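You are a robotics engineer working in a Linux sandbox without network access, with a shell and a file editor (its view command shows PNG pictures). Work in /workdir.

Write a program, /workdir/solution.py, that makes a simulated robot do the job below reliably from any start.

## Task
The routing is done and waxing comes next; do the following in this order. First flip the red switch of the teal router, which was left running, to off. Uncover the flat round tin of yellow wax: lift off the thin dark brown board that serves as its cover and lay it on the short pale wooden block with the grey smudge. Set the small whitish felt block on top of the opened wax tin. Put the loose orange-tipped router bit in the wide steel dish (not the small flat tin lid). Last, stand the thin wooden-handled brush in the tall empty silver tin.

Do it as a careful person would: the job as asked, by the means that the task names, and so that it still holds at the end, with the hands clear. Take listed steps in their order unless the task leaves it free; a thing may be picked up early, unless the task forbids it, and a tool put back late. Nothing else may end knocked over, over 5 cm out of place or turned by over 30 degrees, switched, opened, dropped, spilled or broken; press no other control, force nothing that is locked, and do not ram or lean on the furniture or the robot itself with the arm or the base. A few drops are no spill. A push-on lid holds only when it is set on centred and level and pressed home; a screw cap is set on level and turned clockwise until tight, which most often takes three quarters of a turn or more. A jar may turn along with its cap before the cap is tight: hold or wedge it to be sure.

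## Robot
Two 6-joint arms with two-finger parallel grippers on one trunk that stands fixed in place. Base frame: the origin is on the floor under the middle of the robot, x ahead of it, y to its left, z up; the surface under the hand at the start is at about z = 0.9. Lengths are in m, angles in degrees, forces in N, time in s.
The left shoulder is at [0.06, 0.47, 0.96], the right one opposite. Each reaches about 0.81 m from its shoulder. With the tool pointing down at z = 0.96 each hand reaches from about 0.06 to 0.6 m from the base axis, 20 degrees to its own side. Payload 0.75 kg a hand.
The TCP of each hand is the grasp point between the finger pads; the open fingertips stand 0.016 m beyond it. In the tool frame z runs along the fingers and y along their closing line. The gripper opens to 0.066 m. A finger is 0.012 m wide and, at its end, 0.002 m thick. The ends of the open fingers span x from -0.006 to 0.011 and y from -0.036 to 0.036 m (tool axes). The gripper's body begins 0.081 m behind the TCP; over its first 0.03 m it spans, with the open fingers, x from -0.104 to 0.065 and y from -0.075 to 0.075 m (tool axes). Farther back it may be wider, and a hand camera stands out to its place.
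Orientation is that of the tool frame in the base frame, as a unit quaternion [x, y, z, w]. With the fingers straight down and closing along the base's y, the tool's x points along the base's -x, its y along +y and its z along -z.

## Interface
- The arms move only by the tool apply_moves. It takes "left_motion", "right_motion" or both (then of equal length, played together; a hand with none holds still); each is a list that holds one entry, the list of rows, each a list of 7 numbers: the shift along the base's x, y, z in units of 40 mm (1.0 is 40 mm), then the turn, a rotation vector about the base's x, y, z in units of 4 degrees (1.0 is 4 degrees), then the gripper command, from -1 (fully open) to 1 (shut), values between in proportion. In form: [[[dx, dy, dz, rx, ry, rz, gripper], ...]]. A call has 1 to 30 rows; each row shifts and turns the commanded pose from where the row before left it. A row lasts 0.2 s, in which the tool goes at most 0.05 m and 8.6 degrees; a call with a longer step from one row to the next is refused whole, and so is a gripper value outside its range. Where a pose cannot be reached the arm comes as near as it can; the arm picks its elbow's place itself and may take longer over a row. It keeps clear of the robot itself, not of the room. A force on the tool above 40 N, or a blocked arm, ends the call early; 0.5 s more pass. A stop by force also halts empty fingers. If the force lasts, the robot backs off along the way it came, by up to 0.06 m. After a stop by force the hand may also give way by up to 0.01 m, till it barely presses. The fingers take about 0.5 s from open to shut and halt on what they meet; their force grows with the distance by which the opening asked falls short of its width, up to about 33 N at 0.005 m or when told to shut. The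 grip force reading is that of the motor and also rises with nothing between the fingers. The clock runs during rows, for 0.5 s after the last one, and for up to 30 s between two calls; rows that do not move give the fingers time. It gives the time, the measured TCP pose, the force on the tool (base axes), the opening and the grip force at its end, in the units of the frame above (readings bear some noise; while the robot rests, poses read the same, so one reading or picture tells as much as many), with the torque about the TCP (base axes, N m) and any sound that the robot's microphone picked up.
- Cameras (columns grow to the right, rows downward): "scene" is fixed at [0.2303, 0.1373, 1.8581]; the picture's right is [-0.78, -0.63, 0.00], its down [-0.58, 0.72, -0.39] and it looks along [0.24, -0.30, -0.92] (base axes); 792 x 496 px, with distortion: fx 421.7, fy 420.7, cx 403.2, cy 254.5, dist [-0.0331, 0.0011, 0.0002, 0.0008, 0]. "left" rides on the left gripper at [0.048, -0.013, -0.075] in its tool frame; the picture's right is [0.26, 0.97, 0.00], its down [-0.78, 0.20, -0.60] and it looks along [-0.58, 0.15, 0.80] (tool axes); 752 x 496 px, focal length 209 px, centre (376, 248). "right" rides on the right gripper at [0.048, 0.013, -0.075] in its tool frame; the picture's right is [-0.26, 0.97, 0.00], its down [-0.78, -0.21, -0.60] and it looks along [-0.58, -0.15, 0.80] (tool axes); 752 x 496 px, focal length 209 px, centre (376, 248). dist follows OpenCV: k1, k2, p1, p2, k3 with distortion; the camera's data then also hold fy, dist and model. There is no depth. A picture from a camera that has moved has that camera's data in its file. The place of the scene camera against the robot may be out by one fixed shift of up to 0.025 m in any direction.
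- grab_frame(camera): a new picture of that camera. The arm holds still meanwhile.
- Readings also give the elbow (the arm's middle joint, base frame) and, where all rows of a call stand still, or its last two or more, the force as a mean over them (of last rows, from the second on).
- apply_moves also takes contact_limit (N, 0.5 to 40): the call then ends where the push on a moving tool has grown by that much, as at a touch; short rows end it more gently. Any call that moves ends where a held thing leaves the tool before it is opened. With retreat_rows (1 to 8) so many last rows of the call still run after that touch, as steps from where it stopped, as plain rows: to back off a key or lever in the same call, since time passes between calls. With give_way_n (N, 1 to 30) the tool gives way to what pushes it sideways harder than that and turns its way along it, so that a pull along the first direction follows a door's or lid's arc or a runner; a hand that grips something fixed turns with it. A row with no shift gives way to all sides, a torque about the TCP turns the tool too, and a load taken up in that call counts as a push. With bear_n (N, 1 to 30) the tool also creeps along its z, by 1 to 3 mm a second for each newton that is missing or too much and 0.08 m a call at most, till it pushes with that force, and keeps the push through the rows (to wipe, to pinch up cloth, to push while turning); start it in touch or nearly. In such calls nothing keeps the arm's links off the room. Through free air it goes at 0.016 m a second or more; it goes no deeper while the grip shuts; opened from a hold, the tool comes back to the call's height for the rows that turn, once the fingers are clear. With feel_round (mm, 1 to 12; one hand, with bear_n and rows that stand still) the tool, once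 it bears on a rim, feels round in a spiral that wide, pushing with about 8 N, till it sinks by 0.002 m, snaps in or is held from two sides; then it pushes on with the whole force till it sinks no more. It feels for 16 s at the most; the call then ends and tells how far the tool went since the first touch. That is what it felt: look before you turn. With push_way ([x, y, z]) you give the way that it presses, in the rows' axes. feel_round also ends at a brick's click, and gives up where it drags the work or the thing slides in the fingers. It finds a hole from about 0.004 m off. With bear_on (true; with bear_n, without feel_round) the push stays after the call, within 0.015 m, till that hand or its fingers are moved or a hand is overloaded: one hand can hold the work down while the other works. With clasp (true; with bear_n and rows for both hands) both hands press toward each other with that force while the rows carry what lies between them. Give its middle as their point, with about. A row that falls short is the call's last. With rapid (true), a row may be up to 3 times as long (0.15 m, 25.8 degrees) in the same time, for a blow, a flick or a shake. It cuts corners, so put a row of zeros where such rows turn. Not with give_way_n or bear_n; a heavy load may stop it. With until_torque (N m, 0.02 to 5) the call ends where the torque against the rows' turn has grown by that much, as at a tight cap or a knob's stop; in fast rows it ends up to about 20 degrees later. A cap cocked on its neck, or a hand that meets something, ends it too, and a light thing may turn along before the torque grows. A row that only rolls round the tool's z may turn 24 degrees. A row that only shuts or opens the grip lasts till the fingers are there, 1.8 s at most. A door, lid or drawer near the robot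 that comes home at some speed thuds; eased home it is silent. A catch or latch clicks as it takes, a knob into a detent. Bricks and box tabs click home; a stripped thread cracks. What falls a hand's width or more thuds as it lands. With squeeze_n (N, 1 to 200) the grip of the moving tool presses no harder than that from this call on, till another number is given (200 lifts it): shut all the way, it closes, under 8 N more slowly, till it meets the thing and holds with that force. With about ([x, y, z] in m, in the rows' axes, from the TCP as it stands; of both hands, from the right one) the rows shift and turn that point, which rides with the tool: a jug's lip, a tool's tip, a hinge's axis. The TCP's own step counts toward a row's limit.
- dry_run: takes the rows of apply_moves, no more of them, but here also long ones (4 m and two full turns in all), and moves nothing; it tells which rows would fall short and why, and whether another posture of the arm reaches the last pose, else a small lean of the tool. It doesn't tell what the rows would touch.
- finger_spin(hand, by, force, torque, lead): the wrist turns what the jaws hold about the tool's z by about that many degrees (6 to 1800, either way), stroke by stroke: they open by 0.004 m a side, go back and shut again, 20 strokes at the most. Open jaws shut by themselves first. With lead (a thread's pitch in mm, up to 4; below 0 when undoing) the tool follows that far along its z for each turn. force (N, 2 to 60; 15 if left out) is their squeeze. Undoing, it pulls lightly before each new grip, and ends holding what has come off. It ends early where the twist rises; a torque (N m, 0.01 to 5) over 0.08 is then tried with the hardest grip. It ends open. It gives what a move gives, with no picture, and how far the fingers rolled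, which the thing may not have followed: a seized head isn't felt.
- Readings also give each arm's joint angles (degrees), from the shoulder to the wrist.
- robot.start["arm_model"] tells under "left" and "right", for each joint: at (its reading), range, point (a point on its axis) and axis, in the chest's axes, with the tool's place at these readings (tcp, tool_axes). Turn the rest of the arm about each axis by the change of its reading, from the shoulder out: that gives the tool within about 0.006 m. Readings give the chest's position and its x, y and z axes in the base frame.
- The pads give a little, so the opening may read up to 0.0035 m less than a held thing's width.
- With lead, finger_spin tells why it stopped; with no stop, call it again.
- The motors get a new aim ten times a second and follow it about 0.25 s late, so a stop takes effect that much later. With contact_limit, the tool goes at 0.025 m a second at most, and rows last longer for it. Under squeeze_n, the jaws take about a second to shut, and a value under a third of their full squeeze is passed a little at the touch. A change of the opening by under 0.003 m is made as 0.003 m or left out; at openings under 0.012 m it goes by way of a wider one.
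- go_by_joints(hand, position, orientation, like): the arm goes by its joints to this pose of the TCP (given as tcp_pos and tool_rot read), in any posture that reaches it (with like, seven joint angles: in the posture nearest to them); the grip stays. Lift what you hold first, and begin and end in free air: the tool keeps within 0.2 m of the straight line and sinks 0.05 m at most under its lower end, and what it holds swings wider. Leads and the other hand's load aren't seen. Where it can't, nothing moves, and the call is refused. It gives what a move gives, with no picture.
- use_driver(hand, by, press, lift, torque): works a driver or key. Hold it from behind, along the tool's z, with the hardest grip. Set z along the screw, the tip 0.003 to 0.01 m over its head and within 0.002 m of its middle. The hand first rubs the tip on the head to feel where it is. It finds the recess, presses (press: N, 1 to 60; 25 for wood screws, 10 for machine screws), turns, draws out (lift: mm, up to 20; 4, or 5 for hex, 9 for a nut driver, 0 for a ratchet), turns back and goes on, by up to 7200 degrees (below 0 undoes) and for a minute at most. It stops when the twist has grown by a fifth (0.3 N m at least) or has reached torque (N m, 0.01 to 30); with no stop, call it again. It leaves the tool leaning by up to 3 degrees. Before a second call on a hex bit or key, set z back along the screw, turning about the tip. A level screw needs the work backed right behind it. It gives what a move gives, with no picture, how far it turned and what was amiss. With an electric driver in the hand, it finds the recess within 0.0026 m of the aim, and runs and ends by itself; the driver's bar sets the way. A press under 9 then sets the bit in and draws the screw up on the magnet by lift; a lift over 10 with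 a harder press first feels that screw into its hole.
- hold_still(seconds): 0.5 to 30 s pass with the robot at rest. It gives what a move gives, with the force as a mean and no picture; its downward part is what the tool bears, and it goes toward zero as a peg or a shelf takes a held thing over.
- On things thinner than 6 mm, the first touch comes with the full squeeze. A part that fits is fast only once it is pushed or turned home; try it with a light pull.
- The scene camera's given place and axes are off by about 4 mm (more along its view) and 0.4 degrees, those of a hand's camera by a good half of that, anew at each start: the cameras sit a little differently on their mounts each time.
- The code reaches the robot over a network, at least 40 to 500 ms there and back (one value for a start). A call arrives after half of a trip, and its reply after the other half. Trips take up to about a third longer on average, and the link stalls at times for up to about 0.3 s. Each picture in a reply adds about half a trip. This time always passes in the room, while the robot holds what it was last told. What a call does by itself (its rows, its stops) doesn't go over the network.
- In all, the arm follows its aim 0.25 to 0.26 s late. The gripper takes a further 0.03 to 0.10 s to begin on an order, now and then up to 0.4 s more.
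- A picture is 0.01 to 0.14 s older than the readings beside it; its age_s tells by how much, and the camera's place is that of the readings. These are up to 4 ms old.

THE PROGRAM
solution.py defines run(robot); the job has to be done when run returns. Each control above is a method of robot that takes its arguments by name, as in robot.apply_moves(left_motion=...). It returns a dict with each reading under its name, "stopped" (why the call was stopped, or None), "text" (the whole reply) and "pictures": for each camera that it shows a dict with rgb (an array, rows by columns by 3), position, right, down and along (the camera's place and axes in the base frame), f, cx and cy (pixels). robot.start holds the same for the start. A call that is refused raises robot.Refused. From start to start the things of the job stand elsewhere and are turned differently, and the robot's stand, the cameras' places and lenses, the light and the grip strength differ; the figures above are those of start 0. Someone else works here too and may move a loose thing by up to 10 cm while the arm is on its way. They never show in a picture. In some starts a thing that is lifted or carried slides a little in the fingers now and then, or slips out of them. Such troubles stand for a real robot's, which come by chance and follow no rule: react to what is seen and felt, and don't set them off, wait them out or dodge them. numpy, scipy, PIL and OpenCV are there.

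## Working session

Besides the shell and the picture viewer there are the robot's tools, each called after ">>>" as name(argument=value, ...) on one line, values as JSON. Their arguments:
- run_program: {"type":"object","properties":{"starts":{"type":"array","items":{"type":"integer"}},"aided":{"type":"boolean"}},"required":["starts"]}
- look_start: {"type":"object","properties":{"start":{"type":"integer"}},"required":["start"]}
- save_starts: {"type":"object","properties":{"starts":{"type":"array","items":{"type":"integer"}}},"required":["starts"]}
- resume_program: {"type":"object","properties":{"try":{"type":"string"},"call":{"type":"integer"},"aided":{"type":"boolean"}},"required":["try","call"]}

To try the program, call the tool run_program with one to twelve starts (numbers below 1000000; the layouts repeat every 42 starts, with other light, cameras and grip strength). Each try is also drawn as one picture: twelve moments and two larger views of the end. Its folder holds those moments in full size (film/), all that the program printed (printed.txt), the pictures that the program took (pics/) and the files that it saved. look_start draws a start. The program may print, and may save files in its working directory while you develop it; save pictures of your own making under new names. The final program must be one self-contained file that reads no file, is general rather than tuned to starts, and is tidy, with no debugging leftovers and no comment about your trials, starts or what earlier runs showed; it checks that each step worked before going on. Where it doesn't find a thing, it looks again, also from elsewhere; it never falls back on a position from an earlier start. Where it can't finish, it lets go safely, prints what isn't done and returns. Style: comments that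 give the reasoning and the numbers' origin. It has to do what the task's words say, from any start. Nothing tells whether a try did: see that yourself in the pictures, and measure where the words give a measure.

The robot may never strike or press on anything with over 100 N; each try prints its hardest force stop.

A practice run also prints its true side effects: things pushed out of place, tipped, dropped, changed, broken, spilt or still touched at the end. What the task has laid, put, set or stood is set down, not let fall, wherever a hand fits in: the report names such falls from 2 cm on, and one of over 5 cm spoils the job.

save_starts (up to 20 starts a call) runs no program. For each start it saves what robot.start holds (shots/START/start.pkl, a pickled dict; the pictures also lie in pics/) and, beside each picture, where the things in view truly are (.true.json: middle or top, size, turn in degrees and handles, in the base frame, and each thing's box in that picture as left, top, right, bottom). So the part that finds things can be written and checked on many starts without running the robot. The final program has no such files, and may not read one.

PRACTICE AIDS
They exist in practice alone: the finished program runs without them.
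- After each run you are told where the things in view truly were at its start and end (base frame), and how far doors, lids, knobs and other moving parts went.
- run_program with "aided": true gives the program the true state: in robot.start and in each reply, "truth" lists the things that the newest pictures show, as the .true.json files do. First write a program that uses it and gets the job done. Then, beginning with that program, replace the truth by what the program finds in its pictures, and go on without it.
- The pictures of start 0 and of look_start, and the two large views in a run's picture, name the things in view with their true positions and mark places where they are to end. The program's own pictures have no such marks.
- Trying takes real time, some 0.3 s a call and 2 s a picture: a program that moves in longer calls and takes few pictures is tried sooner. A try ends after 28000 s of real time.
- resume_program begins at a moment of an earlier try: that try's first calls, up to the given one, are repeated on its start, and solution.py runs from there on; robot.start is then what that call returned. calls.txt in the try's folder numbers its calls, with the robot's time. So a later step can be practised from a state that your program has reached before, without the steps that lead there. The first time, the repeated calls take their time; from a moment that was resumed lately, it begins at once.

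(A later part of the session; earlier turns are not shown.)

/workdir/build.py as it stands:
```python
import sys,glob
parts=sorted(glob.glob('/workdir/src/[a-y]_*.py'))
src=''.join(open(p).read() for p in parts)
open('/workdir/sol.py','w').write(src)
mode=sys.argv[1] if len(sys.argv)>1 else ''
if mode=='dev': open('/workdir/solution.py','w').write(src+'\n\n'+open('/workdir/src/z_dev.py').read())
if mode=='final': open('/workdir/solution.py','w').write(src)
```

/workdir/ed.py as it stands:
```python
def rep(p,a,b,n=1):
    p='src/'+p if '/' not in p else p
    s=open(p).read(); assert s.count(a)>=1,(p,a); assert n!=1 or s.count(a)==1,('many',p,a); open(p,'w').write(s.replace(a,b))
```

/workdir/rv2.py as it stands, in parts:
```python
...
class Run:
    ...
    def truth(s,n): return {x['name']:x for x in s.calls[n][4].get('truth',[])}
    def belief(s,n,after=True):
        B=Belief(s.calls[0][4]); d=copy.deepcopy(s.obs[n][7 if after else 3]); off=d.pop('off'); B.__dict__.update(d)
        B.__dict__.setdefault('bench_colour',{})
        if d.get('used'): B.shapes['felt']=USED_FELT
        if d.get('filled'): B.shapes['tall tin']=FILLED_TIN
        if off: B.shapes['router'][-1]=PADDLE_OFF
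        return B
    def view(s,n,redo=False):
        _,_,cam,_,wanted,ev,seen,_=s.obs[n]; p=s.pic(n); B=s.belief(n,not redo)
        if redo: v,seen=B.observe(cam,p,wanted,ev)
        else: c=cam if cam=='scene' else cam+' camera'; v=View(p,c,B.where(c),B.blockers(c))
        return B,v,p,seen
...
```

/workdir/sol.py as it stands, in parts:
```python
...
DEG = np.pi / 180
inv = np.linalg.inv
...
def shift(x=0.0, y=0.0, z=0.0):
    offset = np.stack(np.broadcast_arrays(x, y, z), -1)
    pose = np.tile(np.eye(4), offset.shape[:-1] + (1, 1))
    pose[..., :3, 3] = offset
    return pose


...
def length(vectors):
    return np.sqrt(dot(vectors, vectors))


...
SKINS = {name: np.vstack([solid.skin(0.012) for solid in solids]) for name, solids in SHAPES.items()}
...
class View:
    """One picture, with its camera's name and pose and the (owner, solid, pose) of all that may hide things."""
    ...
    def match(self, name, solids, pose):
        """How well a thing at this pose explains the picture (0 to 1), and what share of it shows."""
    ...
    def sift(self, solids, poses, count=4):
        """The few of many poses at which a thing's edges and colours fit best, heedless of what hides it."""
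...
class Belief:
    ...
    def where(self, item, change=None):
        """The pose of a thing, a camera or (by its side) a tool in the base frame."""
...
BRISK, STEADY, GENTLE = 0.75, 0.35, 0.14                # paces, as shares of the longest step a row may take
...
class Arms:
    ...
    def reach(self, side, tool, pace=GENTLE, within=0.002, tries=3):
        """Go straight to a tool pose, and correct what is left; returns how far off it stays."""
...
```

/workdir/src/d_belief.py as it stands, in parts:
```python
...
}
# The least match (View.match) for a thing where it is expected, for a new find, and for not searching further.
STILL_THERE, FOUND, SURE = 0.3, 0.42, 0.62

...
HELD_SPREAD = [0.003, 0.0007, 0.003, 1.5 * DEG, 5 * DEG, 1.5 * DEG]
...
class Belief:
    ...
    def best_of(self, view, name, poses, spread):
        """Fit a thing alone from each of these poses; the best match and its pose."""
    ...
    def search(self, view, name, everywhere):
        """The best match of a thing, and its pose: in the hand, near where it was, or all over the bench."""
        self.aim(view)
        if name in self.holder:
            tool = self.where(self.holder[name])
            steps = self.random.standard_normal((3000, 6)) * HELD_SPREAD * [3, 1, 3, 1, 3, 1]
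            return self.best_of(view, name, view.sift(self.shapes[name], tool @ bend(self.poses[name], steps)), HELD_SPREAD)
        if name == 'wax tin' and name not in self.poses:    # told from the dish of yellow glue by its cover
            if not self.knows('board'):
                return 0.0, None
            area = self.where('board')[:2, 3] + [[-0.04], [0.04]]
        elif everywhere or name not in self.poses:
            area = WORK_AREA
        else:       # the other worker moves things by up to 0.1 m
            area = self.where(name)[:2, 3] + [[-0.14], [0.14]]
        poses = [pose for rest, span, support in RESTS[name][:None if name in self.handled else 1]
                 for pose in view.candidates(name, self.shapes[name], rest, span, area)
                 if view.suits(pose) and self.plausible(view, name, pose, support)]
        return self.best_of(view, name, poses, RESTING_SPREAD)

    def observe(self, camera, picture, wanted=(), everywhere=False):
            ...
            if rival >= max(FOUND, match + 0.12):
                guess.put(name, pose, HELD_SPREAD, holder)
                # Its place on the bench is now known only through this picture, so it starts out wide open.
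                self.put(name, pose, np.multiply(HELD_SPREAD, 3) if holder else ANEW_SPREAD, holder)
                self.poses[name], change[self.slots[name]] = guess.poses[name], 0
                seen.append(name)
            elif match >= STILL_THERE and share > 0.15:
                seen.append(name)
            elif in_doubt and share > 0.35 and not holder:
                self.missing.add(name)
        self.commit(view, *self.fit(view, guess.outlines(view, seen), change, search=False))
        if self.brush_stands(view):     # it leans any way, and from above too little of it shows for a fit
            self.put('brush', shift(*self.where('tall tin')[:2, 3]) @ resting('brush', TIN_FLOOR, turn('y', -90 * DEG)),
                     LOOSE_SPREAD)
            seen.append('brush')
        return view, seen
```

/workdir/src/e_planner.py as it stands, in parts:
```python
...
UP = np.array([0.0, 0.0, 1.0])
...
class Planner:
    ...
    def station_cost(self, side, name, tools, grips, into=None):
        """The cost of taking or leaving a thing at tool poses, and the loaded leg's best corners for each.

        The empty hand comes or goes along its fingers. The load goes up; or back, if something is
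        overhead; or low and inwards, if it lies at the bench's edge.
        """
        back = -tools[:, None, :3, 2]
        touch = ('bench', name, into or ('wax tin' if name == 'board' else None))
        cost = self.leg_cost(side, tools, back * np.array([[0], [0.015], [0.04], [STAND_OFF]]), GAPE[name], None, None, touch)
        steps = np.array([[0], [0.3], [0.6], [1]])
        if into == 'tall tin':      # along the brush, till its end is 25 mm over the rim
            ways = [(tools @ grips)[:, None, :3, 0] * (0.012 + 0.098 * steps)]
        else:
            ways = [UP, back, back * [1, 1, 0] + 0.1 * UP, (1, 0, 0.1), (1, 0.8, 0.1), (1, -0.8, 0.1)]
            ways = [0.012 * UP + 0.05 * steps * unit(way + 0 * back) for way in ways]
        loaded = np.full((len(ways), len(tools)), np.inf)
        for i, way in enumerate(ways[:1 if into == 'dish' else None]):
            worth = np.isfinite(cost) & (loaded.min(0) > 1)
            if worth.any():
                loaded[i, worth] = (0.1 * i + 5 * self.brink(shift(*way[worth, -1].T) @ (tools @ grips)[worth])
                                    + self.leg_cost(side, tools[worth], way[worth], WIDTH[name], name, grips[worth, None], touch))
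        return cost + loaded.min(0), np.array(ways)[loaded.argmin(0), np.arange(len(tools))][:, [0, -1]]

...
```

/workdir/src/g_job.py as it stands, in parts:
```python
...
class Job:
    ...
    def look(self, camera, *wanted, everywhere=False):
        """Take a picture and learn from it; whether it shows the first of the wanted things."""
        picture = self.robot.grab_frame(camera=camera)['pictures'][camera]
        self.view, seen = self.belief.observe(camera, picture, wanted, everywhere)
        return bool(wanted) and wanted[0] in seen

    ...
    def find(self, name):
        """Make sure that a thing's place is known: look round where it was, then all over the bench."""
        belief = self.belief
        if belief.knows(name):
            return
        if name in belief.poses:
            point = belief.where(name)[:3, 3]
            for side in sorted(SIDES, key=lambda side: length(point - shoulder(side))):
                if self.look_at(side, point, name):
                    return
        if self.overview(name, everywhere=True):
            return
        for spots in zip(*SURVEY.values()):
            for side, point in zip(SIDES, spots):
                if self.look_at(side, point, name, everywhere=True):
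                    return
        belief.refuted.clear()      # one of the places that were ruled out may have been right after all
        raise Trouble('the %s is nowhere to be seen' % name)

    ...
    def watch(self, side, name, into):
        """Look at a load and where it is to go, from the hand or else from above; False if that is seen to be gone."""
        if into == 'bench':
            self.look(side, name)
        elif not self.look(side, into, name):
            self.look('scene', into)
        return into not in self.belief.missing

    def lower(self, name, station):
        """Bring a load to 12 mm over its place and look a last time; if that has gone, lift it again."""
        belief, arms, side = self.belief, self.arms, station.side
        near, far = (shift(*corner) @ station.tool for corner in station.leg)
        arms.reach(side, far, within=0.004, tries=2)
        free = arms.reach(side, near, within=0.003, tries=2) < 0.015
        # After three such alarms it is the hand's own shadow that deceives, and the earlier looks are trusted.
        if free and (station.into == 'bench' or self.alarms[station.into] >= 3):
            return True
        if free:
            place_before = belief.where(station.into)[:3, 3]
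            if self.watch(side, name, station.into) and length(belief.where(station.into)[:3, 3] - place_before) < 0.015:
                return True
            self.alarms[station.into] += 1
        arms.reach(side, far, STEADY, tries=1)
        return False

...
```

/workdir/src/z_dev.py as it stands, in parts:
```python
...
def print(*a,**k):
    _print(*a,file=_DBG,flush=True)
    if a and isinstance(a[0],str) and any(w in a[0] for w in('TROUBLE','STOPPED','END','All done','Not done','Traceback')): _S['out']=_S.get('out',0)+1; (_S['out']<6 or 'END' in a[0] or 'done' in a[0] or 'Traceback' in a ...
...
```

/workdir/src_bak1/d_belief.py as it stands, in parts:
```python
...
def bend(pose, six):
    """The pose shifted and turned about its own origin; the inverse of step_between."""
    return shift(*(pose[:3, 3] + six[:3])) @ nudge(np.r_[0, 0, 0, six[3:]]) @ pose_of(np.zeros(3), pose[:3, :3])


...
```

View /workdir/v/a.png

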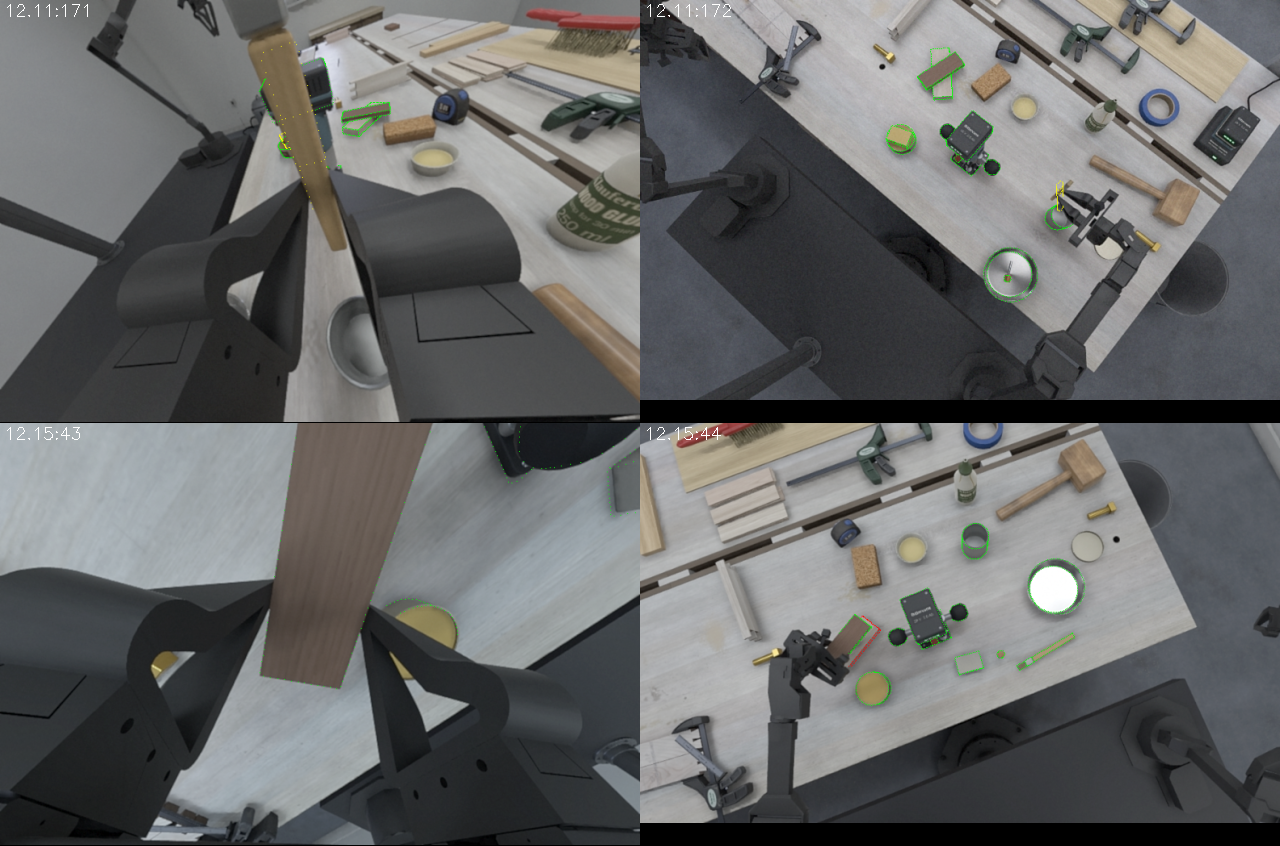

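```bash
cd /workdir; export OMP_NUM_THREADS=1; ./d 12.11 156 165 120 | grep reach; python3 - <<'E'
import sys; sys.path.insert(0,'/workdir')
from rv2 import *
R=Run('12.11')
for n in (149,152,155,156,161):
    B=R.belief(n); T=R.truth(n); b=B.where('brush')
    print(n,'bel foot',np.round((b@shift(-.086))[:3,3]*1e3),'axis',b[:3,0],'tin',np.round(B.where('tall tin')[:3,3]*1e3),'true',T.get('glue brush'), 'sd',np.sqrt(np.diag(B.covariance)[B.slots['brush']])*[1e3,1e3,1e3,57,57,57])
for n in range(157,161): print(n,R.truth(n).get('glue brush'))
E
python3 rv2.py 12.11:149,152,155,156
```

```text
157   reach x1 miss 1.6 [-0.1  0.1 -1.4] F [-17.7, -0.7, -2.8]
158   reach x1 miss 38.7 [-1.1  4.1 35.1] F [4.8, 1.7, 23.6]
159   reach x1 miss 34.6 [ -0.6  -3.8 -31.3] F [1.9, -0.5, -5.9]
162   reach x0 miss 3.4 [ 0.8  0.3 -2.8] F 
163   reach x1 miss 36.2 [-1.4  2.5 32.6] F [3.5, 0.6, 23.7]
164   reach x1 miss 34.9 [  0.8  -3.3 -31.7] F [0.4, 0.5, -7.4]
149 bel foot [287. -35. 972.] axis [ 0.99 -0.13 -0.05] tin [ 575. -312.  942.] true {'name': 'glue brush', 'centre': [0.372, -0.047, 0.967], 'size': [0.172, 0.015, 0.009], 'yaw': -9.0, 'tilt': 1, 'foot_top_z': [0.962, 0.971]} sd [0.54 0.52 2.56 1.7  2.1  0.55]
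152 bel foot [ 576. -289. 1007.] axis [0.01 0.26 0.97] tin [ 575. -312.  942.] true {'name': 'glue brush', 'centre': [0.576, -0.259, 1.086], 'size': [0.172, 0.015, 0.009], 'yaw': 81.0, 'tilt': 81, 'foot_top_z': [1.0, 1.171]} sd [0.35 0.56 2.5  1.97 1.91 0.53]
155 bel foot [ 576. -291. 1011.] axis [0.03 0.3  0.95] tin [ 574. -312.  942.] true {'name': 'glue brush', 'centre': [0.577, -0.261, 1.089], 'size': [0.172, 0.015, 0.009], 'yaw': 81.0, 'tilt': 76, 'foot_top_z': [1.004, 1.174]} sd [0.27 0.53 2.1  2.18 1.73 0.51]
156 bel foot [ 577. -291. 1010.] axis [0.03 0.3  0.95] tin [ 574. -312.  942.] true {'name': 'glue brush', 'centre': [0.577, -0.261, 1.089], 'size': [0.172, 0.015, 0.009], 'yaw': 82.0, 'tilt': 76, 'foot_top_z': [1.005, 1.174]} sd [3.01 0.87 3.66 2.65 5.27 1.58]
161 bel foot [ 575. -291. 1006.] axis [0.02 0.31 0.95] tin [ 574. -312.  942.] true {'name': 'glue brush', 'centre': [0.576, -0.253, 1.125], 'size': [0.172, 0.015, 0.009], 'yaw': 77.0, 'tilt': 82, 'foot_top_z': [1.039, 1.211]} sd [4.25 1.12 4.73 3.04 7.24 2.17]
157 {'name': 'glue brush', 'centre': [0.574, -0.26, 1.086], 'size': [0.172, 0.015, 0.009], 'yaw': 83.0, 'tilt': 75, 'foot_top_z': [1.001, 1.17]}
158 {'name': 'glue brush', 'centre': [0.572, -0.28, 1.071], 'size': [0.172, 0.015, 0.009], 'yaw': 86.0, 'tilt': 85, 'foot_top_z': [0.985, 1.157]}
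159 {'name': 'glue brush', 'centre': [0.575, -0.256, 1.097], 'size': [0.172, 0.015, 0.009], 'yaw': 71.0, 'tilt': 79, 'foot_top_z': [1.011, 1.182]}
160 {'name': 'glue brush', 'centre': [0.576, -0.253, 1.124], 'size': [0.172, 0.015, 0.009], 'yaw': 76.0, 'tilt': 82, 'foot_top_z': [1.038, 1.21]}
```

```bash
cd /workdir; export OMP_NUM_THREADS=1; python3 - <<'E'
from ed import rep
rep('d_belief.py','''            steps = self.random.standard_normal((3000, 6)) * HELD_SPREAD * [3, 1, 3, 1, 3, 1]
            return self.best_of(view, name, view.sift(self.shapes[name], tool @ bend(self.poses[name], steps)), HELD_SPREAD)
''','''            poses, spread = self.poses[name][None], np.multiply(HELD_SPREAD, [3, 1, 3, 1, 3, 1])
            slide = 0.3 * SKINS[name][:, 0].max()       # pushed against something, a long thing slides a long way
            for scale in (1, 0.3):
                steps = self.random.standard_normal((len(poses), 2400 // len(poses), 7)) * np.r_[spread, slide] * scale
                poses = np.vstack([bend(pose, step[:, :6]) @ shift(step[:, 6]) for pose, step in zip(poses, steps)])
                poses = inv(tool) @ view.sift(self.shapes[name], tool @ poses)
            return self.best_of(view, name, tool @ poses, HELD_SPREAD)
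''')
rep('e_planner.py','''        if into == 'tall tin':      # along the brush, till its end is 25 mm over the rim
            ways = [(tools @ grips)[:, None, :3, 0] * (0.012 + 0.098 * steps)]
''','''        if into == 'tall tin':      # till the brush's end is 25 mm over the middle of the mouth
            ends = (tools @ grips @ shift(-0.086))[:, None, :3, 3]
            ways = [(self.belief.where(into)[:3, 3] + 0.0675 * UP - ends) * (0.11 + 0.89 * steps)]
''')
E
python3 build.py dev; python3 - <<'E'
import sys; sys.path.insert(0,'/workdir')
from rv2 import *
R=Run('12.11')
for n in (149,152,155,161,166,171,176,180):
    t=time.time(); B,v,p,seen=R.view(n,True); b=B.where('brush'); T=R.truth(n)['glue brush']
    print(n,seen,'%.2f'%v.match('brush',B.shapes['brush'],b)[0],np.round((b[:3,3]-T['centre'])*1e3),'tilt',np.arcsin(b[2,0])/DEG,T['tilt'],'%.1f'%(time.time()-t))
E
```

```text
149 ['wax tin', 'brush', 'felt'] 0.79 [ 0.  0. -0.] tilt -3.0805132699617808 1 0.2
152 ['router', 'board', 'wax tin', 'block', 'brush'] 0.57 [ 1. -7.  4.] tilt 74.95194084065524 81 0.5
155 ['router', 'board', 'wax tin', 'block', 'brush'] 0.57 [ 2. -5.  4.] tilt 72.46094827779335 76 0.5
161 ['router', 'board', 'wax tin', 'block', 'brush'] 0.71 [ 3. -8.  5.] tilt 78.44414353772794 82 0.5
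166 ['router', 'board', 'wax tin', 'block', 'brush'] 0.64 [ 4. -9.  4.] tilt 86.74571201428199 87 0.5
171 ['router', 'board', 'wax tin', 'block'] 0.17 [  2. -11. -43.] tilt 72.09118828202033 89 0.5
176 ['router', 'board', 'wax tin', 'block', 'felt'] 0.19 [  2. -11. -44.] tilt 71.79007719822904 90 0.5
180 ['router', 'brush'] 0.66 [ 3. -4. 21.] tilt 83.10602767214954 90 0.4
```

```bash
cd /workdir; export OMP_NUM_THREADS=1; python3 - <<'E'
from ed import rep
rep('d_belief.py','''            elif in_doubt and share > 0.35 and not holder:''','''            elif in_doubt and share > 0.35 and match < GONE and not holder:''')
rep('d_belief.py','''# The least match (View.match) for a thing where it is expected, for a new find, and for not searching further.
STILL_THERE, FOUND, SURE = 0.3, 0.42, 0.62''','''# The match (View.match) under which a thing has gone, and the least one for a thing where it is
# expected, for a new find, and for not searching further. Bare bench gives about 0.1, a clear view 0.7.
GONE, STILL_THERE, FOUND, SURE = 0.23, 0.3, 0.42, 0.62''')
rep('g_job.py','''        if into == 'bench':
            self.look(side, name)
        elif not self.look(side, into, name):
            self.look('scene', into)
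        return into not in self.belief.missing
''','''        belief = self.belief
        # After three alarms it is the hand's own shadow that deceives, and the looks with the hand away are trusted.
        if into == 'bench' or self.alarms[into] >= 3:
            self.look(side, name)
            return True
        before = belief.where(into)[:3, 3]
        if not self.look(side, into, name):
            self.look('scene', into)
        self.alarms[into] += into in belief.missing or length(belief.where(into)[:3, 3] - before) > 0.015
        return into not in belief.missing
''')
rep('g_job.py','''        belief, arms, side = self.belief, self.arms, station.side
        near, far = (shift(*corner) @ station.tool for corner in station.leg)
        arms.reach(side, far, within=0.004, tries=2)
        free = arms.reach(side, near, within=0.003, tries=2) < 0.015
        # After three such alarms it is the hand's own shadow that deceives, and the earlier looks are trusted.
        if free and (station.into == 'bench' or self.alarms[station.into] >= 3):
            return True
        if free:
            place_before = belief.where(station.into)[:3, 3]
            if self.watch(side, name, station.into) and length(belief.where(station.into)[:3, 3] - place_before) < 0.015:
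                return True
            self.alarms[station.into] += 1
        arms.reach(side, far, STEADY, tries=1)
''','''        arms, side, alarms = self.arms, station.side, self.alarms[station.into]
        near, far = (shift(*corner) @ station.tool for corner in station.leg)
        arms.reach(side, far, within=0.004, tries=2)
        if arms.reach(side, near, within=0.003, tries=2) < 0.015:
            self.watch(side, name, station.into)
            if self.alarms[station.into] == alarms:
                return True
        arms.reach(side, far, STEADY, tries=1)
''')
E
python3 build.py dev; sed -n '/def lower/,/return False/p' src/g_job.py; cat build.py
```

```text
    def lower(self, name, station):
        """Bring a load to 12 mm over its place and look a last time; if that has gone, lift it again."""
        arms, side, alarms = self.arms, station.side, self.alarms[station.into]
        near, far = (shift(*corner) @ station.tool for corner in station.leg)
        arms.reach(side, far, within=0.004, tries=2)
        if arms.reach(side, near, within=0.003, tries=2) < 0.015:
            self.watch(side, name, station.into)
            if self.alarms[station.into] == alarms:
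                return True
        arms.reach(side, far, STEADY, tries=1)
        return False
import sys,glob
parts=sorted(glob.glob('/workdir/src/[a-y]_*.py'))
src=''.join(open(p).read() for p in parts)
open('/workdir/sol.py','w').write(src)
mode=sys.argv[1] if len(sys.argv)>1 else ''
if mode=='dev': open('/workdir/solution.py','w').write(src+'\n\n'+open('/workdir/src/z_dev.py').read())
if mode=='final': open('/workdir/solution.py','w').write(src)
```

>>> run_program(starts=[7,17,20,21,23,24,25,27,28,29], aided=true)

```text
start 7: the program ran to its end; ended at 237 s after 128 calls; force stops 0; side effects: none; picture: runs/013_start7/film.png
truly, at the start (base frame, m): router switch middle [0.504, -0.05, 1.04], turned to 24.0 degrees (shut -24.0, open 24.0); walnut scrap middle [0.46, 0.14, 0.936], turned -90.0 degrees; maple offcut middle [0.586, 0.276, 0.91], turned 176.0 degrees; hard felt block middle [0.449, -0.047, 0.91], turned -176.0 degrees; open wax tin middle [0.46, 0.14, 0.915], turned -90.0 degrees; widest router bit middle [0.398, -0.198, 0.93], turned 146.0 degrees; steel parts dish middle [0.46, -0.333, 0.921], turned 108.0 degrees; glue brush middle [0.32, -0.129, 0.904], turned 91.0 degrees; brush tin middle [0.623, -0.335, 0.942], turned 122.0 degrees; glue-specked bar clamp trigger middle [0.379, 0.542, 0.917], turned to -0.0 degrees (shut 0.0, open 20.0); glue-specked bar clamp middle [0.366, 0.586, 0.917], turned -95.0 degrees; blue-banded battery middle [0.55, -0.05, 1.099], turned -90.0 degrees; glue-specked bar clamp release lever middle [0.388, 0.579, 0.917], turned to -0.0 degrees (shut 0.0, open 10.0); plunge router middle [0.55, -0.05, 1.005], turned -90.0 degrees; steel rule middle [0.46, 0.607, 0.921], turned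 -148.0 degrees; glue-specked bar clamp bar middle [0.5, 0.596, 0.917], slid to 0.1159 (shut 0.0, open 0.198)
truly, at the end (base frame, m): router switch middle [0.504, -0.05, 1.03], turned to -24.0 degrees (shut -24.0, open 24.0); walnut scrap middle [0.587, 0.275, 0.926], turned -4.0 degrees; maple offcut middle [0.586, 0.276, 0.91], turned 176.0 degrees; hard felt block middle [0.462, 0.143, 0.94], turned 96.0 degrees; open wax tin middle [0.46, 0.14, 0.915], turned -90.0 degrees; widest router bit middle [0.466, -0.33, 0.923], turned -74.0 degrees; steel parts dish middle [0.46, -0.333, 0.921], turned 108.0 degrees; glue brush middle [0.634, -0.317, 0.978], turned 57.0 degrees; brush tin middle [0.623, -0.335, 0.942], turned 122.0 degrees
truly, parts that move: router switch turns from -24 (shut) to 24 (open) degrees: 24 at the start, -24 to 24 on the way, -24 at the end; glue-specked bar clamp trigger turns from 0 (shut) to 20 (open) degrees: -0 at the start, -0 to -0 on the way, -0 at the end; glue-specked bar clamp release lever turns from 0 (shut) to 10 (open) degrees: -0 at the start, -0 to -0 on the way, -0 at the end; glue-specked bar clamp bar slides from 0 (shut) to 198 (open) mm: 115.9 at the start, 115.9 to 115.9 on the way, 115.9 at the end; router base slides from 0 (shut) to 14 (open) mm: -0 at the start, -0 to 3.2 on the way, -0 at the end; router bit turns from 0 (shut) to 360 (open) degrees: 153566 at the start, 153566 to 185435 on the way, 185435 at the end
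All done.
END sim 228 real 388 cpu 43

start 17: the program ran to its end; ended at 284 s after 145 calls; force stops 0; side effects: none; picture: runs/013_start17/film.png
truly, at the start (base frame, m): router switch middle [0.554, -0.05, 1.04], turned to 24.0 degrees (shut -24.0, open 24.0); walnut scrap middle [0.51, 0.14, 0.936], turned -90.0 degrees; maple offcut middle [0.703, 0.24, 0.91], turned -150.0 degrees; hard felt block middle [0.588, 0.042, 0.91], turned -16.0 degrees; open wax tin middle [0.51, 0.14, 0.915], turned -90.0 degrees; widest router bit middle [0.484, -0.095, 0.93], turned 68.0 degrees; steel parts dish middle [0.42, -0.346, 0.921], turned -10.0 degrees; glue brush middle [0.404, -0.077, 0.904], turned 101.0 degrees; brush tin middle [0.666, -0.277, 0.942], turned -126.0 degrees; glue-specked bar clamp trigger middle [0.429, 0.542, 0.917], turned to -0.0 degrees (shut 0.0, open 20.0); glue-specked bar clamp middle [0.416, 0.586, 0.917], turned -95.0 degrees; glue-specked bar clamp release lever middle [0.438, 0.579, 0.917], turned to -0.0 degrees (shut 0.0, open 10.0); blue-banded battery middle [0.6, -0.05, 1.099], turned -90.0 degrees; steel rule middle [0.51, 0.607, 0.921], turned -148.0 degrees; plunge router middle [0.6, -0.05, 1.005], turned -90.0 degrees; glue-specked bar clamp bar middle [0.55, 0.596, 0.917], slid to 0.1159 (shut 0.0, open 0.198)
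truly, at the end (base frame, m): router switch middle [0.554, -0.05, 1.03], turned to -24.0 degrees (shut -24.0, open 24.0); walnut scrap middle [0.705, 0.238, 0.926], turned -15.0 degrees; maple offcut middle [0.703, 0.24, 0.91], turned -150.0 degrees; hard felt block middle [0.509, 0.14, 0.94], turned -53.0 degrees; open wax tin middle [0.51, 0.14, 0.915], turned -90.0 degrees; widest router bit middle [0.429, -0.359, 0.923], turned 103.0 degrees; steel parts dish middle [0.42, -0.346, 0.921], turned -10.0 degrees; glue brush middle [0.68, -0.262, 0.979], turned 49.0 degrees; brush tin middle [0.666, -0.277, 0.942], turned -126.0 degrees; glue-specked bar clamp middle [0.416, 0.586, 0.917], turned -95.0 degrees; glue-specked bar clamp release lever middle [0.438, 0.579, 0.917], turned to -0.0 degrees (shut 0.0, open 10.0); glue-specked bar clamp trigger middle [0.429, 0.542, 0.917], turned to -0.0 degrees (shut 0.0, open 20.0); steel rule middle [0.51, 0.607, 0.921], turned -148.0 degrees; glue-specked bar clamp bar middle [0.55, 0.596, 0.917], slid to 0.1159 (shut 0.0, open 0.198)
truly, parts that move: router switch turns from -24 (shut) to 24 (open) degrees: 24 at the start, -24 to 24 on the way, -24 at the end; glue-specked bar clamp trigger turns from 0 (shut) to 20 (open) degrees: -0 at the start, -0 to -0 on the way, -0 at the end; glue-specked bar clamp release lever turns from 0 (shut) to 10 (open) degrees: -0 at the start, -0 to -0 on the way, -0 at the end; glue-specked bar clamp bar slides from 0 (shut) to 198 (open) mm: 115.9 at the start, 115.9 to 115.9 on the way, 115.9 at the end; router base slides from 0 (shut) to 14 (open) mm: -0 at the start, -0 to 2.2 on the way, -0 at the end; router bit turns from 0 (shut) to 360 (open) degrees: 217424 at the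 start, 217424 to 301377 on the way, 301377 at the end
All done.
END sim 275 real 455 cpu 53

start 20: the program ran to its end; ended at 237 s after 128 calls; force stops 0; side effects: none; picture: runs/013_start20/film.png
truly, at the start (base frame, m): router switch middle [0.554, 0.05, 1.04], turned to 24.0 degrees (shut -24.0, open 24.0); walnut scrap middle [0.51, 0.24, 0.936], turned -90.0 degrees; maple offcut middle [0.695, 0.326, 0.91], turned 85.0 degrees; hard felt block middle [0.381, 0.201, 0.91], turned -22.0 degrees; open wax tin middle [0.51, 0.24, 0.915], turned -90.0 degrees; widest router bit middle [0.459, -0.093, 0.93], turned -87.0 degrees; steel parts dish middle [0.468, -0.222, 0.921], turned 109.0 degrees; glue brush middle [0.507, 0.104, 0.904], turned -120.0 degrees; brush tin middle [0.695, -0.179, 0.942], turned -137.0 degrees; blue-banded battery middle [0.6, 0.05, 1.099], turned -90.0 degrees; plunge router middle [0.6, 0.05, 1.005], turned -90.0 degrees; wax tin lid middle [0.659, -0.425, 0.904], turned -90.0 degrees; router base middle [0.599, 0.049, 0.912], slid to -0.0 (shut 0.0, open 0.014)
truly, at the end (base frame, m): router switch middle [0.554, 0.05, 1.03], turned to -24.0 degrees (shut -24.0, open 24.0); walnut scrap middle [0.696, 0.327, 0.926], turned -34.0 degrees; maple offcut middle [0.695, 0.326, 0.91], turned 85.0 degrees; hard felt block middle [0.511, 0.24, 0.94], turned -178.0 degrees; open wax tin middle [0.51, 0.24, 0.915], turned -90.0 degrees; widest router bit middle [0.475, -0.218, 0.923], turned 120.0 degrees; steel parts dish middle [0.468, -0.222, 0.921], turned 109.0 degrees; glue brush middle [0.683, -0.196, 0.978], turned -124.0 degrees; brush tin middle [0.695, -0.179, 0.942], turned -137.0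 degrees; glue-specked bar clamp middle [0.416, 0.686, 0.917], turned -95.0 degrees; glue-specked bar clamp trigger middle [0.429, 0.642, 0.917], turned to -0.0 degrees (shut 0.0, open 20.0)
truly, parts that move: router switch turns from -24 (shut) to 24 (open) degrees: 24 at the start, -24 to 24 on the way, -24 at the end; router base slides from 0 (shut) to 14 (open) mm: -0 at the start, -0 to 1.8 on the way, -0 at the end; glue-specked bar clamp trigger turns from 0 (shut) to 20 (open) degrees: -0 at the start, -0 to -0 on the way, -0 at the end; glue-specked bar clamp bar slides from 0 (shut) to 198 (open) mm: 115.9 at the start, 115.9 to 115.9 on the way, 115.9 at the end; router bit turns from 0 (shut) to 360 (open) degrees: 170129 at the start, 170129 to 197275 on the way, 197275 at the end
All done.
END sim 231 real 369 cpu 36

start 21: the program ran to its end; ended at 317 s after 164 calls; force stops 0; side effects: none; picture: runs/013_start21/film.png
truly, at the start (base frame, m): router switch middle [0.504, 0.1, 1.04], turned to 24.0 degrees (shut -24.0, open 24.0); walnut scrap middle [0.46, 0.29, 0.936], turned -90.0 degrees; maple offcut middle [0.707, 0.34, 0.91], turned 123.0 degrees; hard felt block middle [0.459, 0.193, 0.91], turned -88.0 degrees; open wax tin middle [0.46, 0.29, 0.915], turned -90.0 degrees; widest router bit middle [0.563, -0.026, 0.93], turned -6.0 degrees; steel parts dish middle [0.422, -0.255, 0.921], turned -124.0 degrees; glue brush middle [0.393, 0.039, 0.904], turned 111.0 degrees; brush tin middle [0.628, -0.204, 0.942], turned -140.0 degrees; blue-banded battery middle [0.55, 0.1, 1.099], turned -90.0 degrees; plunge router middle [0.55, 0.1, 1.005], turned -90.0 degrees; router base middle [0.549, 0.099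, 0.912], slid to -0.0 (shut 0.0, open 0.014); wax tin lid middle [0.609, -0.375, 0.904], turned -90.0 degrees
truly, at the end (base frame, m): router switch middle [0.504, 0.1, 1.03], turned to -24.0 degrees (shut -24.0, open 24.0); walnut scrap middle [0.709, 0.342, 0.926], turned -27.0 degrees; maple offcut middle [0.708, 0.341, 0.91], turned 122.0 degrees; hard felt block middle [0.454, 0.289, 0.94], turned -58.0 degrees; open wax tin middle [0.456, 0.289, 0.915], turned -90.0 degrees; widest router bit middle [0.417, -0.25, 0.923], turned -120.0 degrees; steel parts dish middle [0.422, -0.255, 0.921], turned -124.0 degrees; glue brush middle [0.627, -0.205, 0.99], turned -111.0 degrees; brush tin middle [0.628, -0.204, 0.942], turned -140.0 degrees; glue-specked bar clamp trigger middle [0.379, 0.692, 0.917], turned to -0.0 degrees (shut 0.0, open 20.0); glue-specked bar clamp middle [0.366, 0.736, 0.917], turned -95.0 degrees; glue-specked bar clamp release lever middle [0.388, 0.729, 0.917], turned to -0.0 degrees (shut 0.0, open 10.0); steel rule middle [0.46, 0.757, 0.921], turned -148.0 degrees; glue-specked bar clamp bar middle [0.5, 0.746, 0.917], slid to 0.1159 (shut 0.0, open 0.198)
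truly, parts that move: router switch turns from -24 (shut) to 24 (open) degrees: 24 at the start, -24 to 24 on the way, -24 at the end; router base slides from 0 (shut) to 14 (open) mm: -0 at the start, -0 to 0.8 on the way, -0 at the end; glue-specked bar clamp trigger turns from 0 (shut) to 20 (open) degrees: -0 at the start, -0 to -0 on the way, -0 at the end; glue-specked bar clamp release lever turns from 0 (shut) to 10 (open) degrees: -0 at the start, -0 to -0 on the way, -0 at the end; glue-specked bar clamp bar slides from 0 (shut) to 198 (open) mm: 115.9 at the start, 115.9 to 115.9 on the way, 115.9 at the end; router bit turns from 0 (shut) to 360 (open) degrees: 155395 at the start, 155395 to 186965 on the way, 186965 at the end
   STOPPED 32 stopped in row 4 (left hand): the held thing left the tool; the commanded pose i
All done.
END sim 309 real 469 cpu 50

start 23: the program ran to its end; ended at 361 s after 167 calls; force stops 0; side effects: none; picture: runs/013_start23/film.png
truly, at the start (base frame, m): router switch middle [0.504, 0.0, 1.04], turned to 24.0 degrees (shut -24.0, open 24.0); walnut scrap middle [0.46, 0.19, 0.936], turned -90.0 degrees; maple offcut middle [0.658, 0.218, 0.91], turned -21.0 degrees; hard felt block middle [0.357, 0.151, 0.91], turned -127.0 degrees; open wax tin middle [0.46, 0.19, 0.915], turned -90.0 degrees; widest router bit middle [0.351, -0.105, 0.93], turned 168.0 degrees; steel parts dish middle [0.461, -0.392, 0.921], turned 175.0 degrees; glue brush middle [0.426, -0.032, 0.904], turned -28.0 degrees; brush tin middle [0.692, -0.182, 0.942], turned 143.0 degrees; blue-banded battery middle [0.55, 0.0, 1.099], turned -90.0 degrees; plunge router middle [0.55, 0.0, 1.005], turned -90.0 degrees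; router base middle [0.549, -0.001, 0.912], slid to -0.0 (shut 0.0, open 0.014)
truly, at the end (base frame, m): router switch middle [0.504, 0.0, 1.03], turned to -24.0 degrees (shut -24.0, open 24.0); walnut scrap middle [0.659, 0.217, 0.926], turned -20.0 degrees; maple offcut middle [0.658, 0.218, 0.91], turned -21.0 degrees; hard felt block middle [0.461, 0.188, 0.94], turned 145.0 degrees; open wax tin middle [0.459, 0.188, 0.915], turned -90.0 degrees; widest router bit middle [0.462, -0.398, 0.923], turned 173.0 degrees; steel parts dish middle [0.467, -0.392, 0.921], turned 174.0 degrees; glue brush middle [0.713, -0.18, 0.979], turned 3.0 degrees; brush tin middle [0.692, -0.182, 0.942], turned 143.0 degrees; glue-specked bar clamp middle [0.366, 0.636, 0.917], turned -95.0 degrees; glue-specked bar clamp trigger middle [0.379, 0.592, 0.917], turned to -0.0 degrees (shut 0.0, open 20.0); glue-specked bar clamp release lever middle [0.388, 0.629, 0.917], turned to -0.0 degrees (shut 0.0, open 10.0); steel rule middle [0.46, 0.657, 0.921], turned -148.0 degrees; glue-specked bar clamp bar middle [0.5, 0.646, 0.917], slid to 0.1159 (shut 0.0, open 0.198)
truly, parts that move: router switch turns from -24 (shut) to 24 (open) degrees: 24 at the start, -24 to 24 on the way, -24 at the end; router base slides from 0 (shut) to 14 (open) mm: -0 at the start, -0 to -0 on the way, -0 at the end; glue-specked bar clamp trigger turns from 0 (shut) to 20 (open) degrees: -0 at the start, -0 to -0 on the way, -0 at the end; glue-specked bar clamp release lever turns from 0 (shut) to 10 (open) degrees: -0 at the start, -0 to -0 on the way, -0 at the end; glue-specked bar clamp bar slides from 0 (shut) to 198 (open) mm: 115.9 at the start, 115.9 to 115.9 on the way, 115.9 at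 the end; router bit turns from 0 (shut) to 360 (open) degrees: 166537 at the start, 166537 to 197807 on the way, 197807 at the end
127 TROUBLE the brush has moved
All done.
END sim 352 real 524 cpu 55

start 24: the program ran to its end; ended at 288 s after 160 calls; force stops 0; side effects: none; picture: runs/013_start24/film.png
truly, at the start (base frame, m): router switch middle [0.454, 0.0, 1.04], turned to 24.0 degrees (shut -24.0, open 24.0); walnut scrap middle [0.41, 0.19, 0.936], turned -90.0 degrees; maple offcut middle [0.536, 0.308, 0.91], turned 4.0 degrees; hard felt block middle [0.318, 0.15, 0.91], turned -129.0 degrees; open wax tin middle [0.41, 0.19, 0.915], turned -90.0 degrees; widest router bit middle [0.298, -0.207, 0.93], turned -8.0 degrees; steel parts dish middle [0.333, -0.356, 0.921], turned -155.0 degrees; glue brush middle [0.358, -0.05, 0.904], turned -150.0 degrees; brush tin middle [0.606, -0.129, 0.942], turned 16.0 degrees; blue-banded battery middle [0.5, 0.0, 1.099], turned -90.0 degrees; plunge router middle [0.5, 0.0, 1.005], turned -90.0 degrees; router base middle [0.499, -0.001, 0.912], slid to -0.0 (shut 0.0, open 0.014)
truly, at the end (base frame, m): router switch middle [0.454, 0.0, 1.03], turned to -24.0 degrees (shut -24.0, open 24.0); walnut scrap middle [0.537, 0.31, 0.926], turned -176.0 degrees; maple offcut middle [0.536, 0.308, 0.91], turned 4.0 degrees; hard felt block middle [0.412, 0.189, 0.94], turned 150.0 degrees; open wax tin middle [0.41, 0.19, 0.915], turned -90.0 degrees; widest router bit middle [0.339, -0.35, 0.923], turned -76.0 degrees; steel parts dish middle [0.333, -0.356, 0.921], turned -155.0 degrees; glue brush middle [0.598, -0.148, 0.979], turned -115.0 degrees; brush tin middle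 [0.606, -0.129, 0.942], turned 16.0 degrees; glue-specked bar clamp middle [0.316, 0.636, 0.917], turned -95.0 degrees; glue-specked bar clamp trigger middle [0.329, 0.592, 0.917], turned to -0.0 degrees (shut 0.0, open 20.0)
truly, parts that move: router switch turns from -24 (shut) to 24 (open) degrees: 24 at the start, -24 to 24 on the way, -24 at the end; router base slides from 0 (shut) to 14 (open) mm: -0 at the start, -0 to 0.5 on the way, -0 at the end; glue-specked bar clamp trigger turns from 0 (shut) to 20 (open) degrees: -0 at the start, -0 to -0 on the way, -0 at the end; glue-specked bar clamp release lever turns from 0 (shut) to 10 (open) degrees: -0 at the start, -0 to -0 on the way, -0 at the end; glue-specked bar clamp bar slides from 0 (shut) to 198 (open) mm: 115.9 at the start, 115.9 to 115.9 on the way, 115.9 at the end; router bit turns from 0 (shut) to 360 (open) degrees: 162546 at the start, 162546 to 187231 on the way, 187231 at the end
   STOPPED 102 stopped in row 5 (right hand): the held thing left the tool; the commanded pose 
All done.
END sim 281 real 455 cpu 49

start 25: the program ran to its end; ended at 248 s after 128 calls; force stops 0; side effects: none; picture: runs/013_start25/film.png
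truly, at the start (base frame, m): router switch middle [0.504, 0.1, 1.04], turned to 24.0 degrees (shut -24.0, open 24.0); walnut scrap middle [0.46, 0.29, 0.936], turned -90.0 degrees; maple offcut middle [0.634, 0.299, 0.91], turned 64.0 degrees; hard felt block middle [0.471, 0.065, 0.91], turned -179.0 degrees; open wax tin middle [0.46, 0.29, 0.915], turned -90.0 degrees; widest router bit middle [0.51, -0.146, 0.93], turned 92.0 degrees; steel parts dish middle [0.38, -0.237, 0.921], turned 116.0 degrees; glue brush middle [0.349, 0.028, 0.904], turned -64.0 degrees; brush tin middle [0.583, -0.061, 0.942], turned -114.0 degrees; blue-banded battery middle [0.55, 0.1, 1.099], turned -90.0 degrees; plunge router middle [0.55, 0.1, 1.005], turned -90.0 degrees; router base middle [0.549, 0.099, 0.912], slid to -0.0 (shut 0.0, open 0.014)
truly, at the end (base frame, m): router switch middle [0.504, 0.1, 1.03], turned to -24.0 degrees (shut -24.0, open 24.0); walnut scrap middle [0.638, 0.3, 0.926], turned 18.0 degrees; maple offcut middle [0.634, 0.299, 0.91], turned 64.0 degrees; hard felt block middle [0.458, 0.288, 0.94], turned 152.0 degrees; open wax tin middle [0.461, 0.29, 0.915], turned -90.0 degrees; widest router bit middle [0.382, -0.234, 0.923], turned -54.0 degrees; steel parts dish middle [0.382, -0.241, 0.921], turned 119.0 degrees; glue brush middle [0.583, -0.06, 0.99], turned -70.0 degrees; brush tin middle [0.583, -0.061, 0.942], turned -114.0 degrees
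truly, parts that move: router switch turns from -24 (shut) to 24 (open) degrees: 24 at the start, -24 to 24 on the way, -24 at the end; router base slides from 0 (shut) to 14 (open) mm: -0 at the start, -0 to 1.1 on the way, -0 at the end; glue-specked bar clamp trigger turns from 0 (shut) to 20 (open) degrees: -0 at the start, -0 to -0 on the way, -0 at the end; glue-specked bar clamp release lever turns from 0 (shut) to 10 (open) degrees: -0 at the start, -0 to -0 on the way, -0 at the end; glue-specked bar clamp bar slides from 0 (shut) to 198 (open) mm: 115.9 at the start, 115.9 to 115.9 on the way, 115.9 at the end; router bit turns from 0 (shut) to 360 (open) degrees: 158222 at the start, 158222 to 194282 on the way, 194282 at the end
All done.
END sim 240 real 376 cpu 42

start 27: the program ran to its end; ended at 301 s after 132 calls; force stops 0; side effects: none; picture: runs/013_start27/film.png
truly, at the start (base frame, m): router switch middle [0.504, 0.0, 1.04], turned to 24.0 degrees (shut -24.0, open 24.0); walnut scrap middle [0.46, 0.19, 0.936], turned -90.0 degrees; maple offcut middle [0.684, 0.258, 0.91], turned 6.0 degrees; hard felt block middle [0.492, 0.082, 0.91], turned -67.0 degrees; open wax tin middle [0.46, 0.19, 0.915], turned -90.0 degrees; widest router bit middle [0.525, -0.142, 0.93], turned -2.0 degrees; steel parts dish middle [0.461, -0.272, 0.921], turned -141.0 degrees; glue brush middle [0.316, -0.013, 0.904], turned -97.0 degrees; brush tin middle [0.66, -0.274, 0.942], turned -78.0 degrees; blue-banded battery middle [0.55, 0.0, 1.099], turned -90.0 degrees; plunge router middle [0.55, 0.0, 1.005], turned -90.0 degrees; router base middle [0.549, -0.001, 0.912], slid to -0.0 (shut 0.0, open 0.014)
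truly, at the end (base frame, m): router switch middle [0.504, -0.001, 1.03], turned to -24.0 degrees (shut -24.0, open 24.0); walnut scrap middle [0.683, 0.256, 0.926], turned 6.0 degrees; maple offcut middle [0.684, 0.258, 0.91], turned 6.0 degrees; hard felt block middle [0.459, 0.19, 0.94], turned -1.0 degrees; open wax tin middle [0.461, 0.189, 0.915], turned -91.0 degrees; widest router bit middle [0.466, -0.26, 0.923], turned -76.0 degrees; steel parts dish middle [0.461, -0.272, 0.921], turned -141.0 degrees; glue brush middle [0.658, -0.275, 0.99], turned -112.0 degrees; brush tin middle [0.66, -0.274, 0.942], turned -78.0 degrees; glue-specked bar clamp middle [0.366, 0.636, 0.917], turned -95.0 degrees; glue-specked bar clamp trigger middle [0.379, 0.592, 0.917], turned to -0.0 degrees (shut 0.0, open 20.0); glue-specked bar clamp release lever middle [0.388, 0.629, 0.917], turned to -0.0 degrees (shut 0.0, open 10.0); steel rule middle [0.46, 0.657, 0.921], turned -148.0 degrees; glue-specked bar clamp bar middle [0.5, 0.646, 0.917], slid to 0.1159 (shut 0.0, open 0.198)
truly, parts that move: router switch turns from -24 (shut) to 24 (open) degrees: 24 at the start, -24 to 24 on the way, -24 at the end; router base slides from 0 (shut) to 14 (open) mm: -0 at the start, -0 to 0.8 on the way, -0 at the end; glue-specked bar clamp trigger turns from 0 (shut) to 20 (open) degrees: -0 at the start, -0 to -0 on the way, -0 at the end; glue-specked bar clamp release lever turns from 0 (shut) to 10 (open) degrees: -0 at the start, -0 to -0 on the way, -0 at the end; glue-specked bar clamp bar slides from 0 (shut) to 198 (open) mm: 115.9 at the start, 115.9 to 115.9 on the way, 115.9 at the end; router bit turns from 0 (shut) to 360 (open) degrees: 172690 at the start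, 172690 to 208317 on the way, 208317 at the end
All done.
END sim 293 real 440 cpu 38

start 28: the program ran to its end; ended at 251 s after 127 calls; force stops 0; side effects: none; picture: runs/013_start28/film.png
truly, at the start (base frame, m): router switch middle [0.504, 0.0, 1.04], turned to 24.0 degrees (shut -24.0, open 24.0); walnut scrap middle [0.46, 0.19, 0.936], turned -90.0 degrees; maple offcut middle [0.721, 0.289, 0.91], turned 30.0 degrees; hard felt block middle [0.465, 0.001, 0.91], turned 26.0 degrees; open wax tin middle [0.46, 0.19, 0.915], turned -90.0 degrees; widest router bit middle [0.533, -0.154, 0.93], turned -91.0 degrees; steel parts dish middle [0.401, -0.368, 0.921], turned 23.0 degrees; glue brush middle [0.359, -0.169, 0.904], turned 132.0 degrees; brush tin middle [0.631, -0.174, 0.942], turned 86.0 degrees; blue-banded battery middle [0.55, 0.0, 1.099], turned -90.0 degrees; plunge router middle [0.55, 0.0, 1.005], turned -90.0 degrees; router base middle [0.549, -0.001, 0.912], slid to -0.0 (shut 0.0, open 0.014)
truly, at the end (base frame, m): router switch middle [0.504, 0.0, 1.03], turned to -24.0 degrees (shut -24.0, open 24.0); walnut scrap middle [0.722, 0.288, 0.926], turned 0.0 degrees; maple offcut middle [0.721, 0.289, 0.91], turned 30.0 degrees; hard felt block middle [0.462, 0.188, 0.94], turned 1.0 degrees; open wax tin middle [0.46, 0.19, 0.915], turned -90.0 degrees; widest router bit middle [0.393, -0.372, 0.923], turned -17.0 degrees; steel parts dish middle [0.401, -0.368, 0.921], turned 23.0 degrees; glue brush middle [0.652, -0.174, 0.979], turned -1.0 degrees; brush tin middle [0.631, -0.174, 0.942], turned 87.0 degrees
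truly, parts that move: router switch turns from -24 (shut) to 24 (open) degrees: 24 at the start, -24 to 24 on the way, -24 at the end; router base slides from 0 (shut) to 14 (open) mm: -0 at the start, -0 to 1.1 on the way, -0 at the end; glue-specked bar clamp trigger turns from 0 (shut) to 20 (open) degrees: -0 at the start, -0 to -0 on the way, -0 at the end; glue-specked bar clamp release lever turns from 0 (shut) to 10 (open) degrees: -0 at the start, -0 to -0 on the way, -0 at the end; glue-specked bar clamp bar slides from 0 (shut) to 198 (open) mm: 115.9 at the start, 115.9 to 115.9 on the way, 115.9 at the end; router bit turns from 0 (shut) to 360 (open) degrees: 162845 at the start, 162845 to 188228 on the way, 188228 at the end
All done.
END sim 242 real 385 cpu 44

start 29: the program ran to its end; ended at 260 s after 129 calls; force stops 0; side effects: none; picture: runs/013_start29/film.png
truly, at the start (base frame, m): router switch middle [0.454, 0.05, 1.04], turned to 24.0 degrees (shut -24.0, open 24.0); walnut scrap middle [0.41, 0.24, 0.936], turned -90.0 degrees; maple offcut middle [0.648, 0.322, 0.91], turned -171.0 degrees; hard felt block middle [0.416, 0.067, 0.91], turned -57.0 degrees; open wax tin middle [0.41, 0.24, 0.915], turned -90.0 degrees; widest router bit middle [0.487, -0.08, 0.93], turned -34.0 degrees; steel parts dish middle [0.367, -0.253, 0.921], turned -49.0 degrees; glue brush middle [0.258, -0.027, 0.904], turned 91.0 degrees; brush tin middle [0.601, -0.188, 0.942], turned 61.0 degrees; blue-banded battery middle [0.5, 0.05, 1.099], turned -90.0 degrees; plunge router middle [0.5, 0.05, 1.005], turned -90.0 degrees; router base middle [0.499, 0.049, 0.912], slid to -0.0 (shut 0.0, open 0.014)
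truly, at the end (base frame, m): router switch middle [0.454, 0.05, 1.03], turned to -24.0 degrees (shut -24.0, open 24.0); walnut scrap middle [0.649, 0.324, 0.926], turned -171.0 degrees; maple offcut middle [0.648, 0.322, 0.91], turned -171.0 degrees; hard felt block middle [0.41, 0.238, 0.94], turned 55.0 degrees; open wax tin middle [0.41, 0.24, 0.915], turned -90.0 degrees; widest router bit middle [0.37, -0.25, 0.923], turned 134.0 degrees; steel parts dish middle [0.367, -0.253, 0.921], turned -49.0 degrees; glue brush middle [0.605, -0.167, 0.979], turned 85.0 degrees; brush tin middle [0.601, -0.188, 0.942], turned 61.0 degrees; glue-specked bar clamp trigger middle [0.329, 0.642, 0.917], turned to -0.0 degrees (shut 0.0, open 20.0); glue-specked bar clamp middle [0.316, 0.686, 0.917], turned -95.0 degrees; steel rule middle [0.41, 0.707, 0.921], turned -148.0 degrees; glue-specked bar clamp bar middle [0.45, 0.696, 0.917], slid to 0.1159 (shut 0.0, open 0.198)
truly, parts that move: router switch turns from -24 (shut) to 24 (open) degrees: 24 at the start, -24 to 24 on the way, -24 at the end; router base slides from 0 (shut) to 14 (open) mm: -0 at the start, -0 to 1.3 on the way, -0 at the end; glue-specked bar clamp trigger turns from 0 (shut) to 20 (open) degrees: -0 at the start, -0 to -0 on the way, -0 at the end; glue-specked bar clamp release lever turns from 0 (shut) to 10 (open) degrees: -0 at the start, -0 to -0 on the way, -0 at the end; glue-specked bar clamp bar slides from 0 (shut) to 198 (open) mm: 115.9 at the start, 115.9 to 115.9 on the way, 115.9 at the end; router bit turns from 0 (shut) to 360 (open) degrees: 164542 at the start, 164542 to 194814 on the way, 194814 at the end
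All done.
END sim 250 real 394 cpu 41
```

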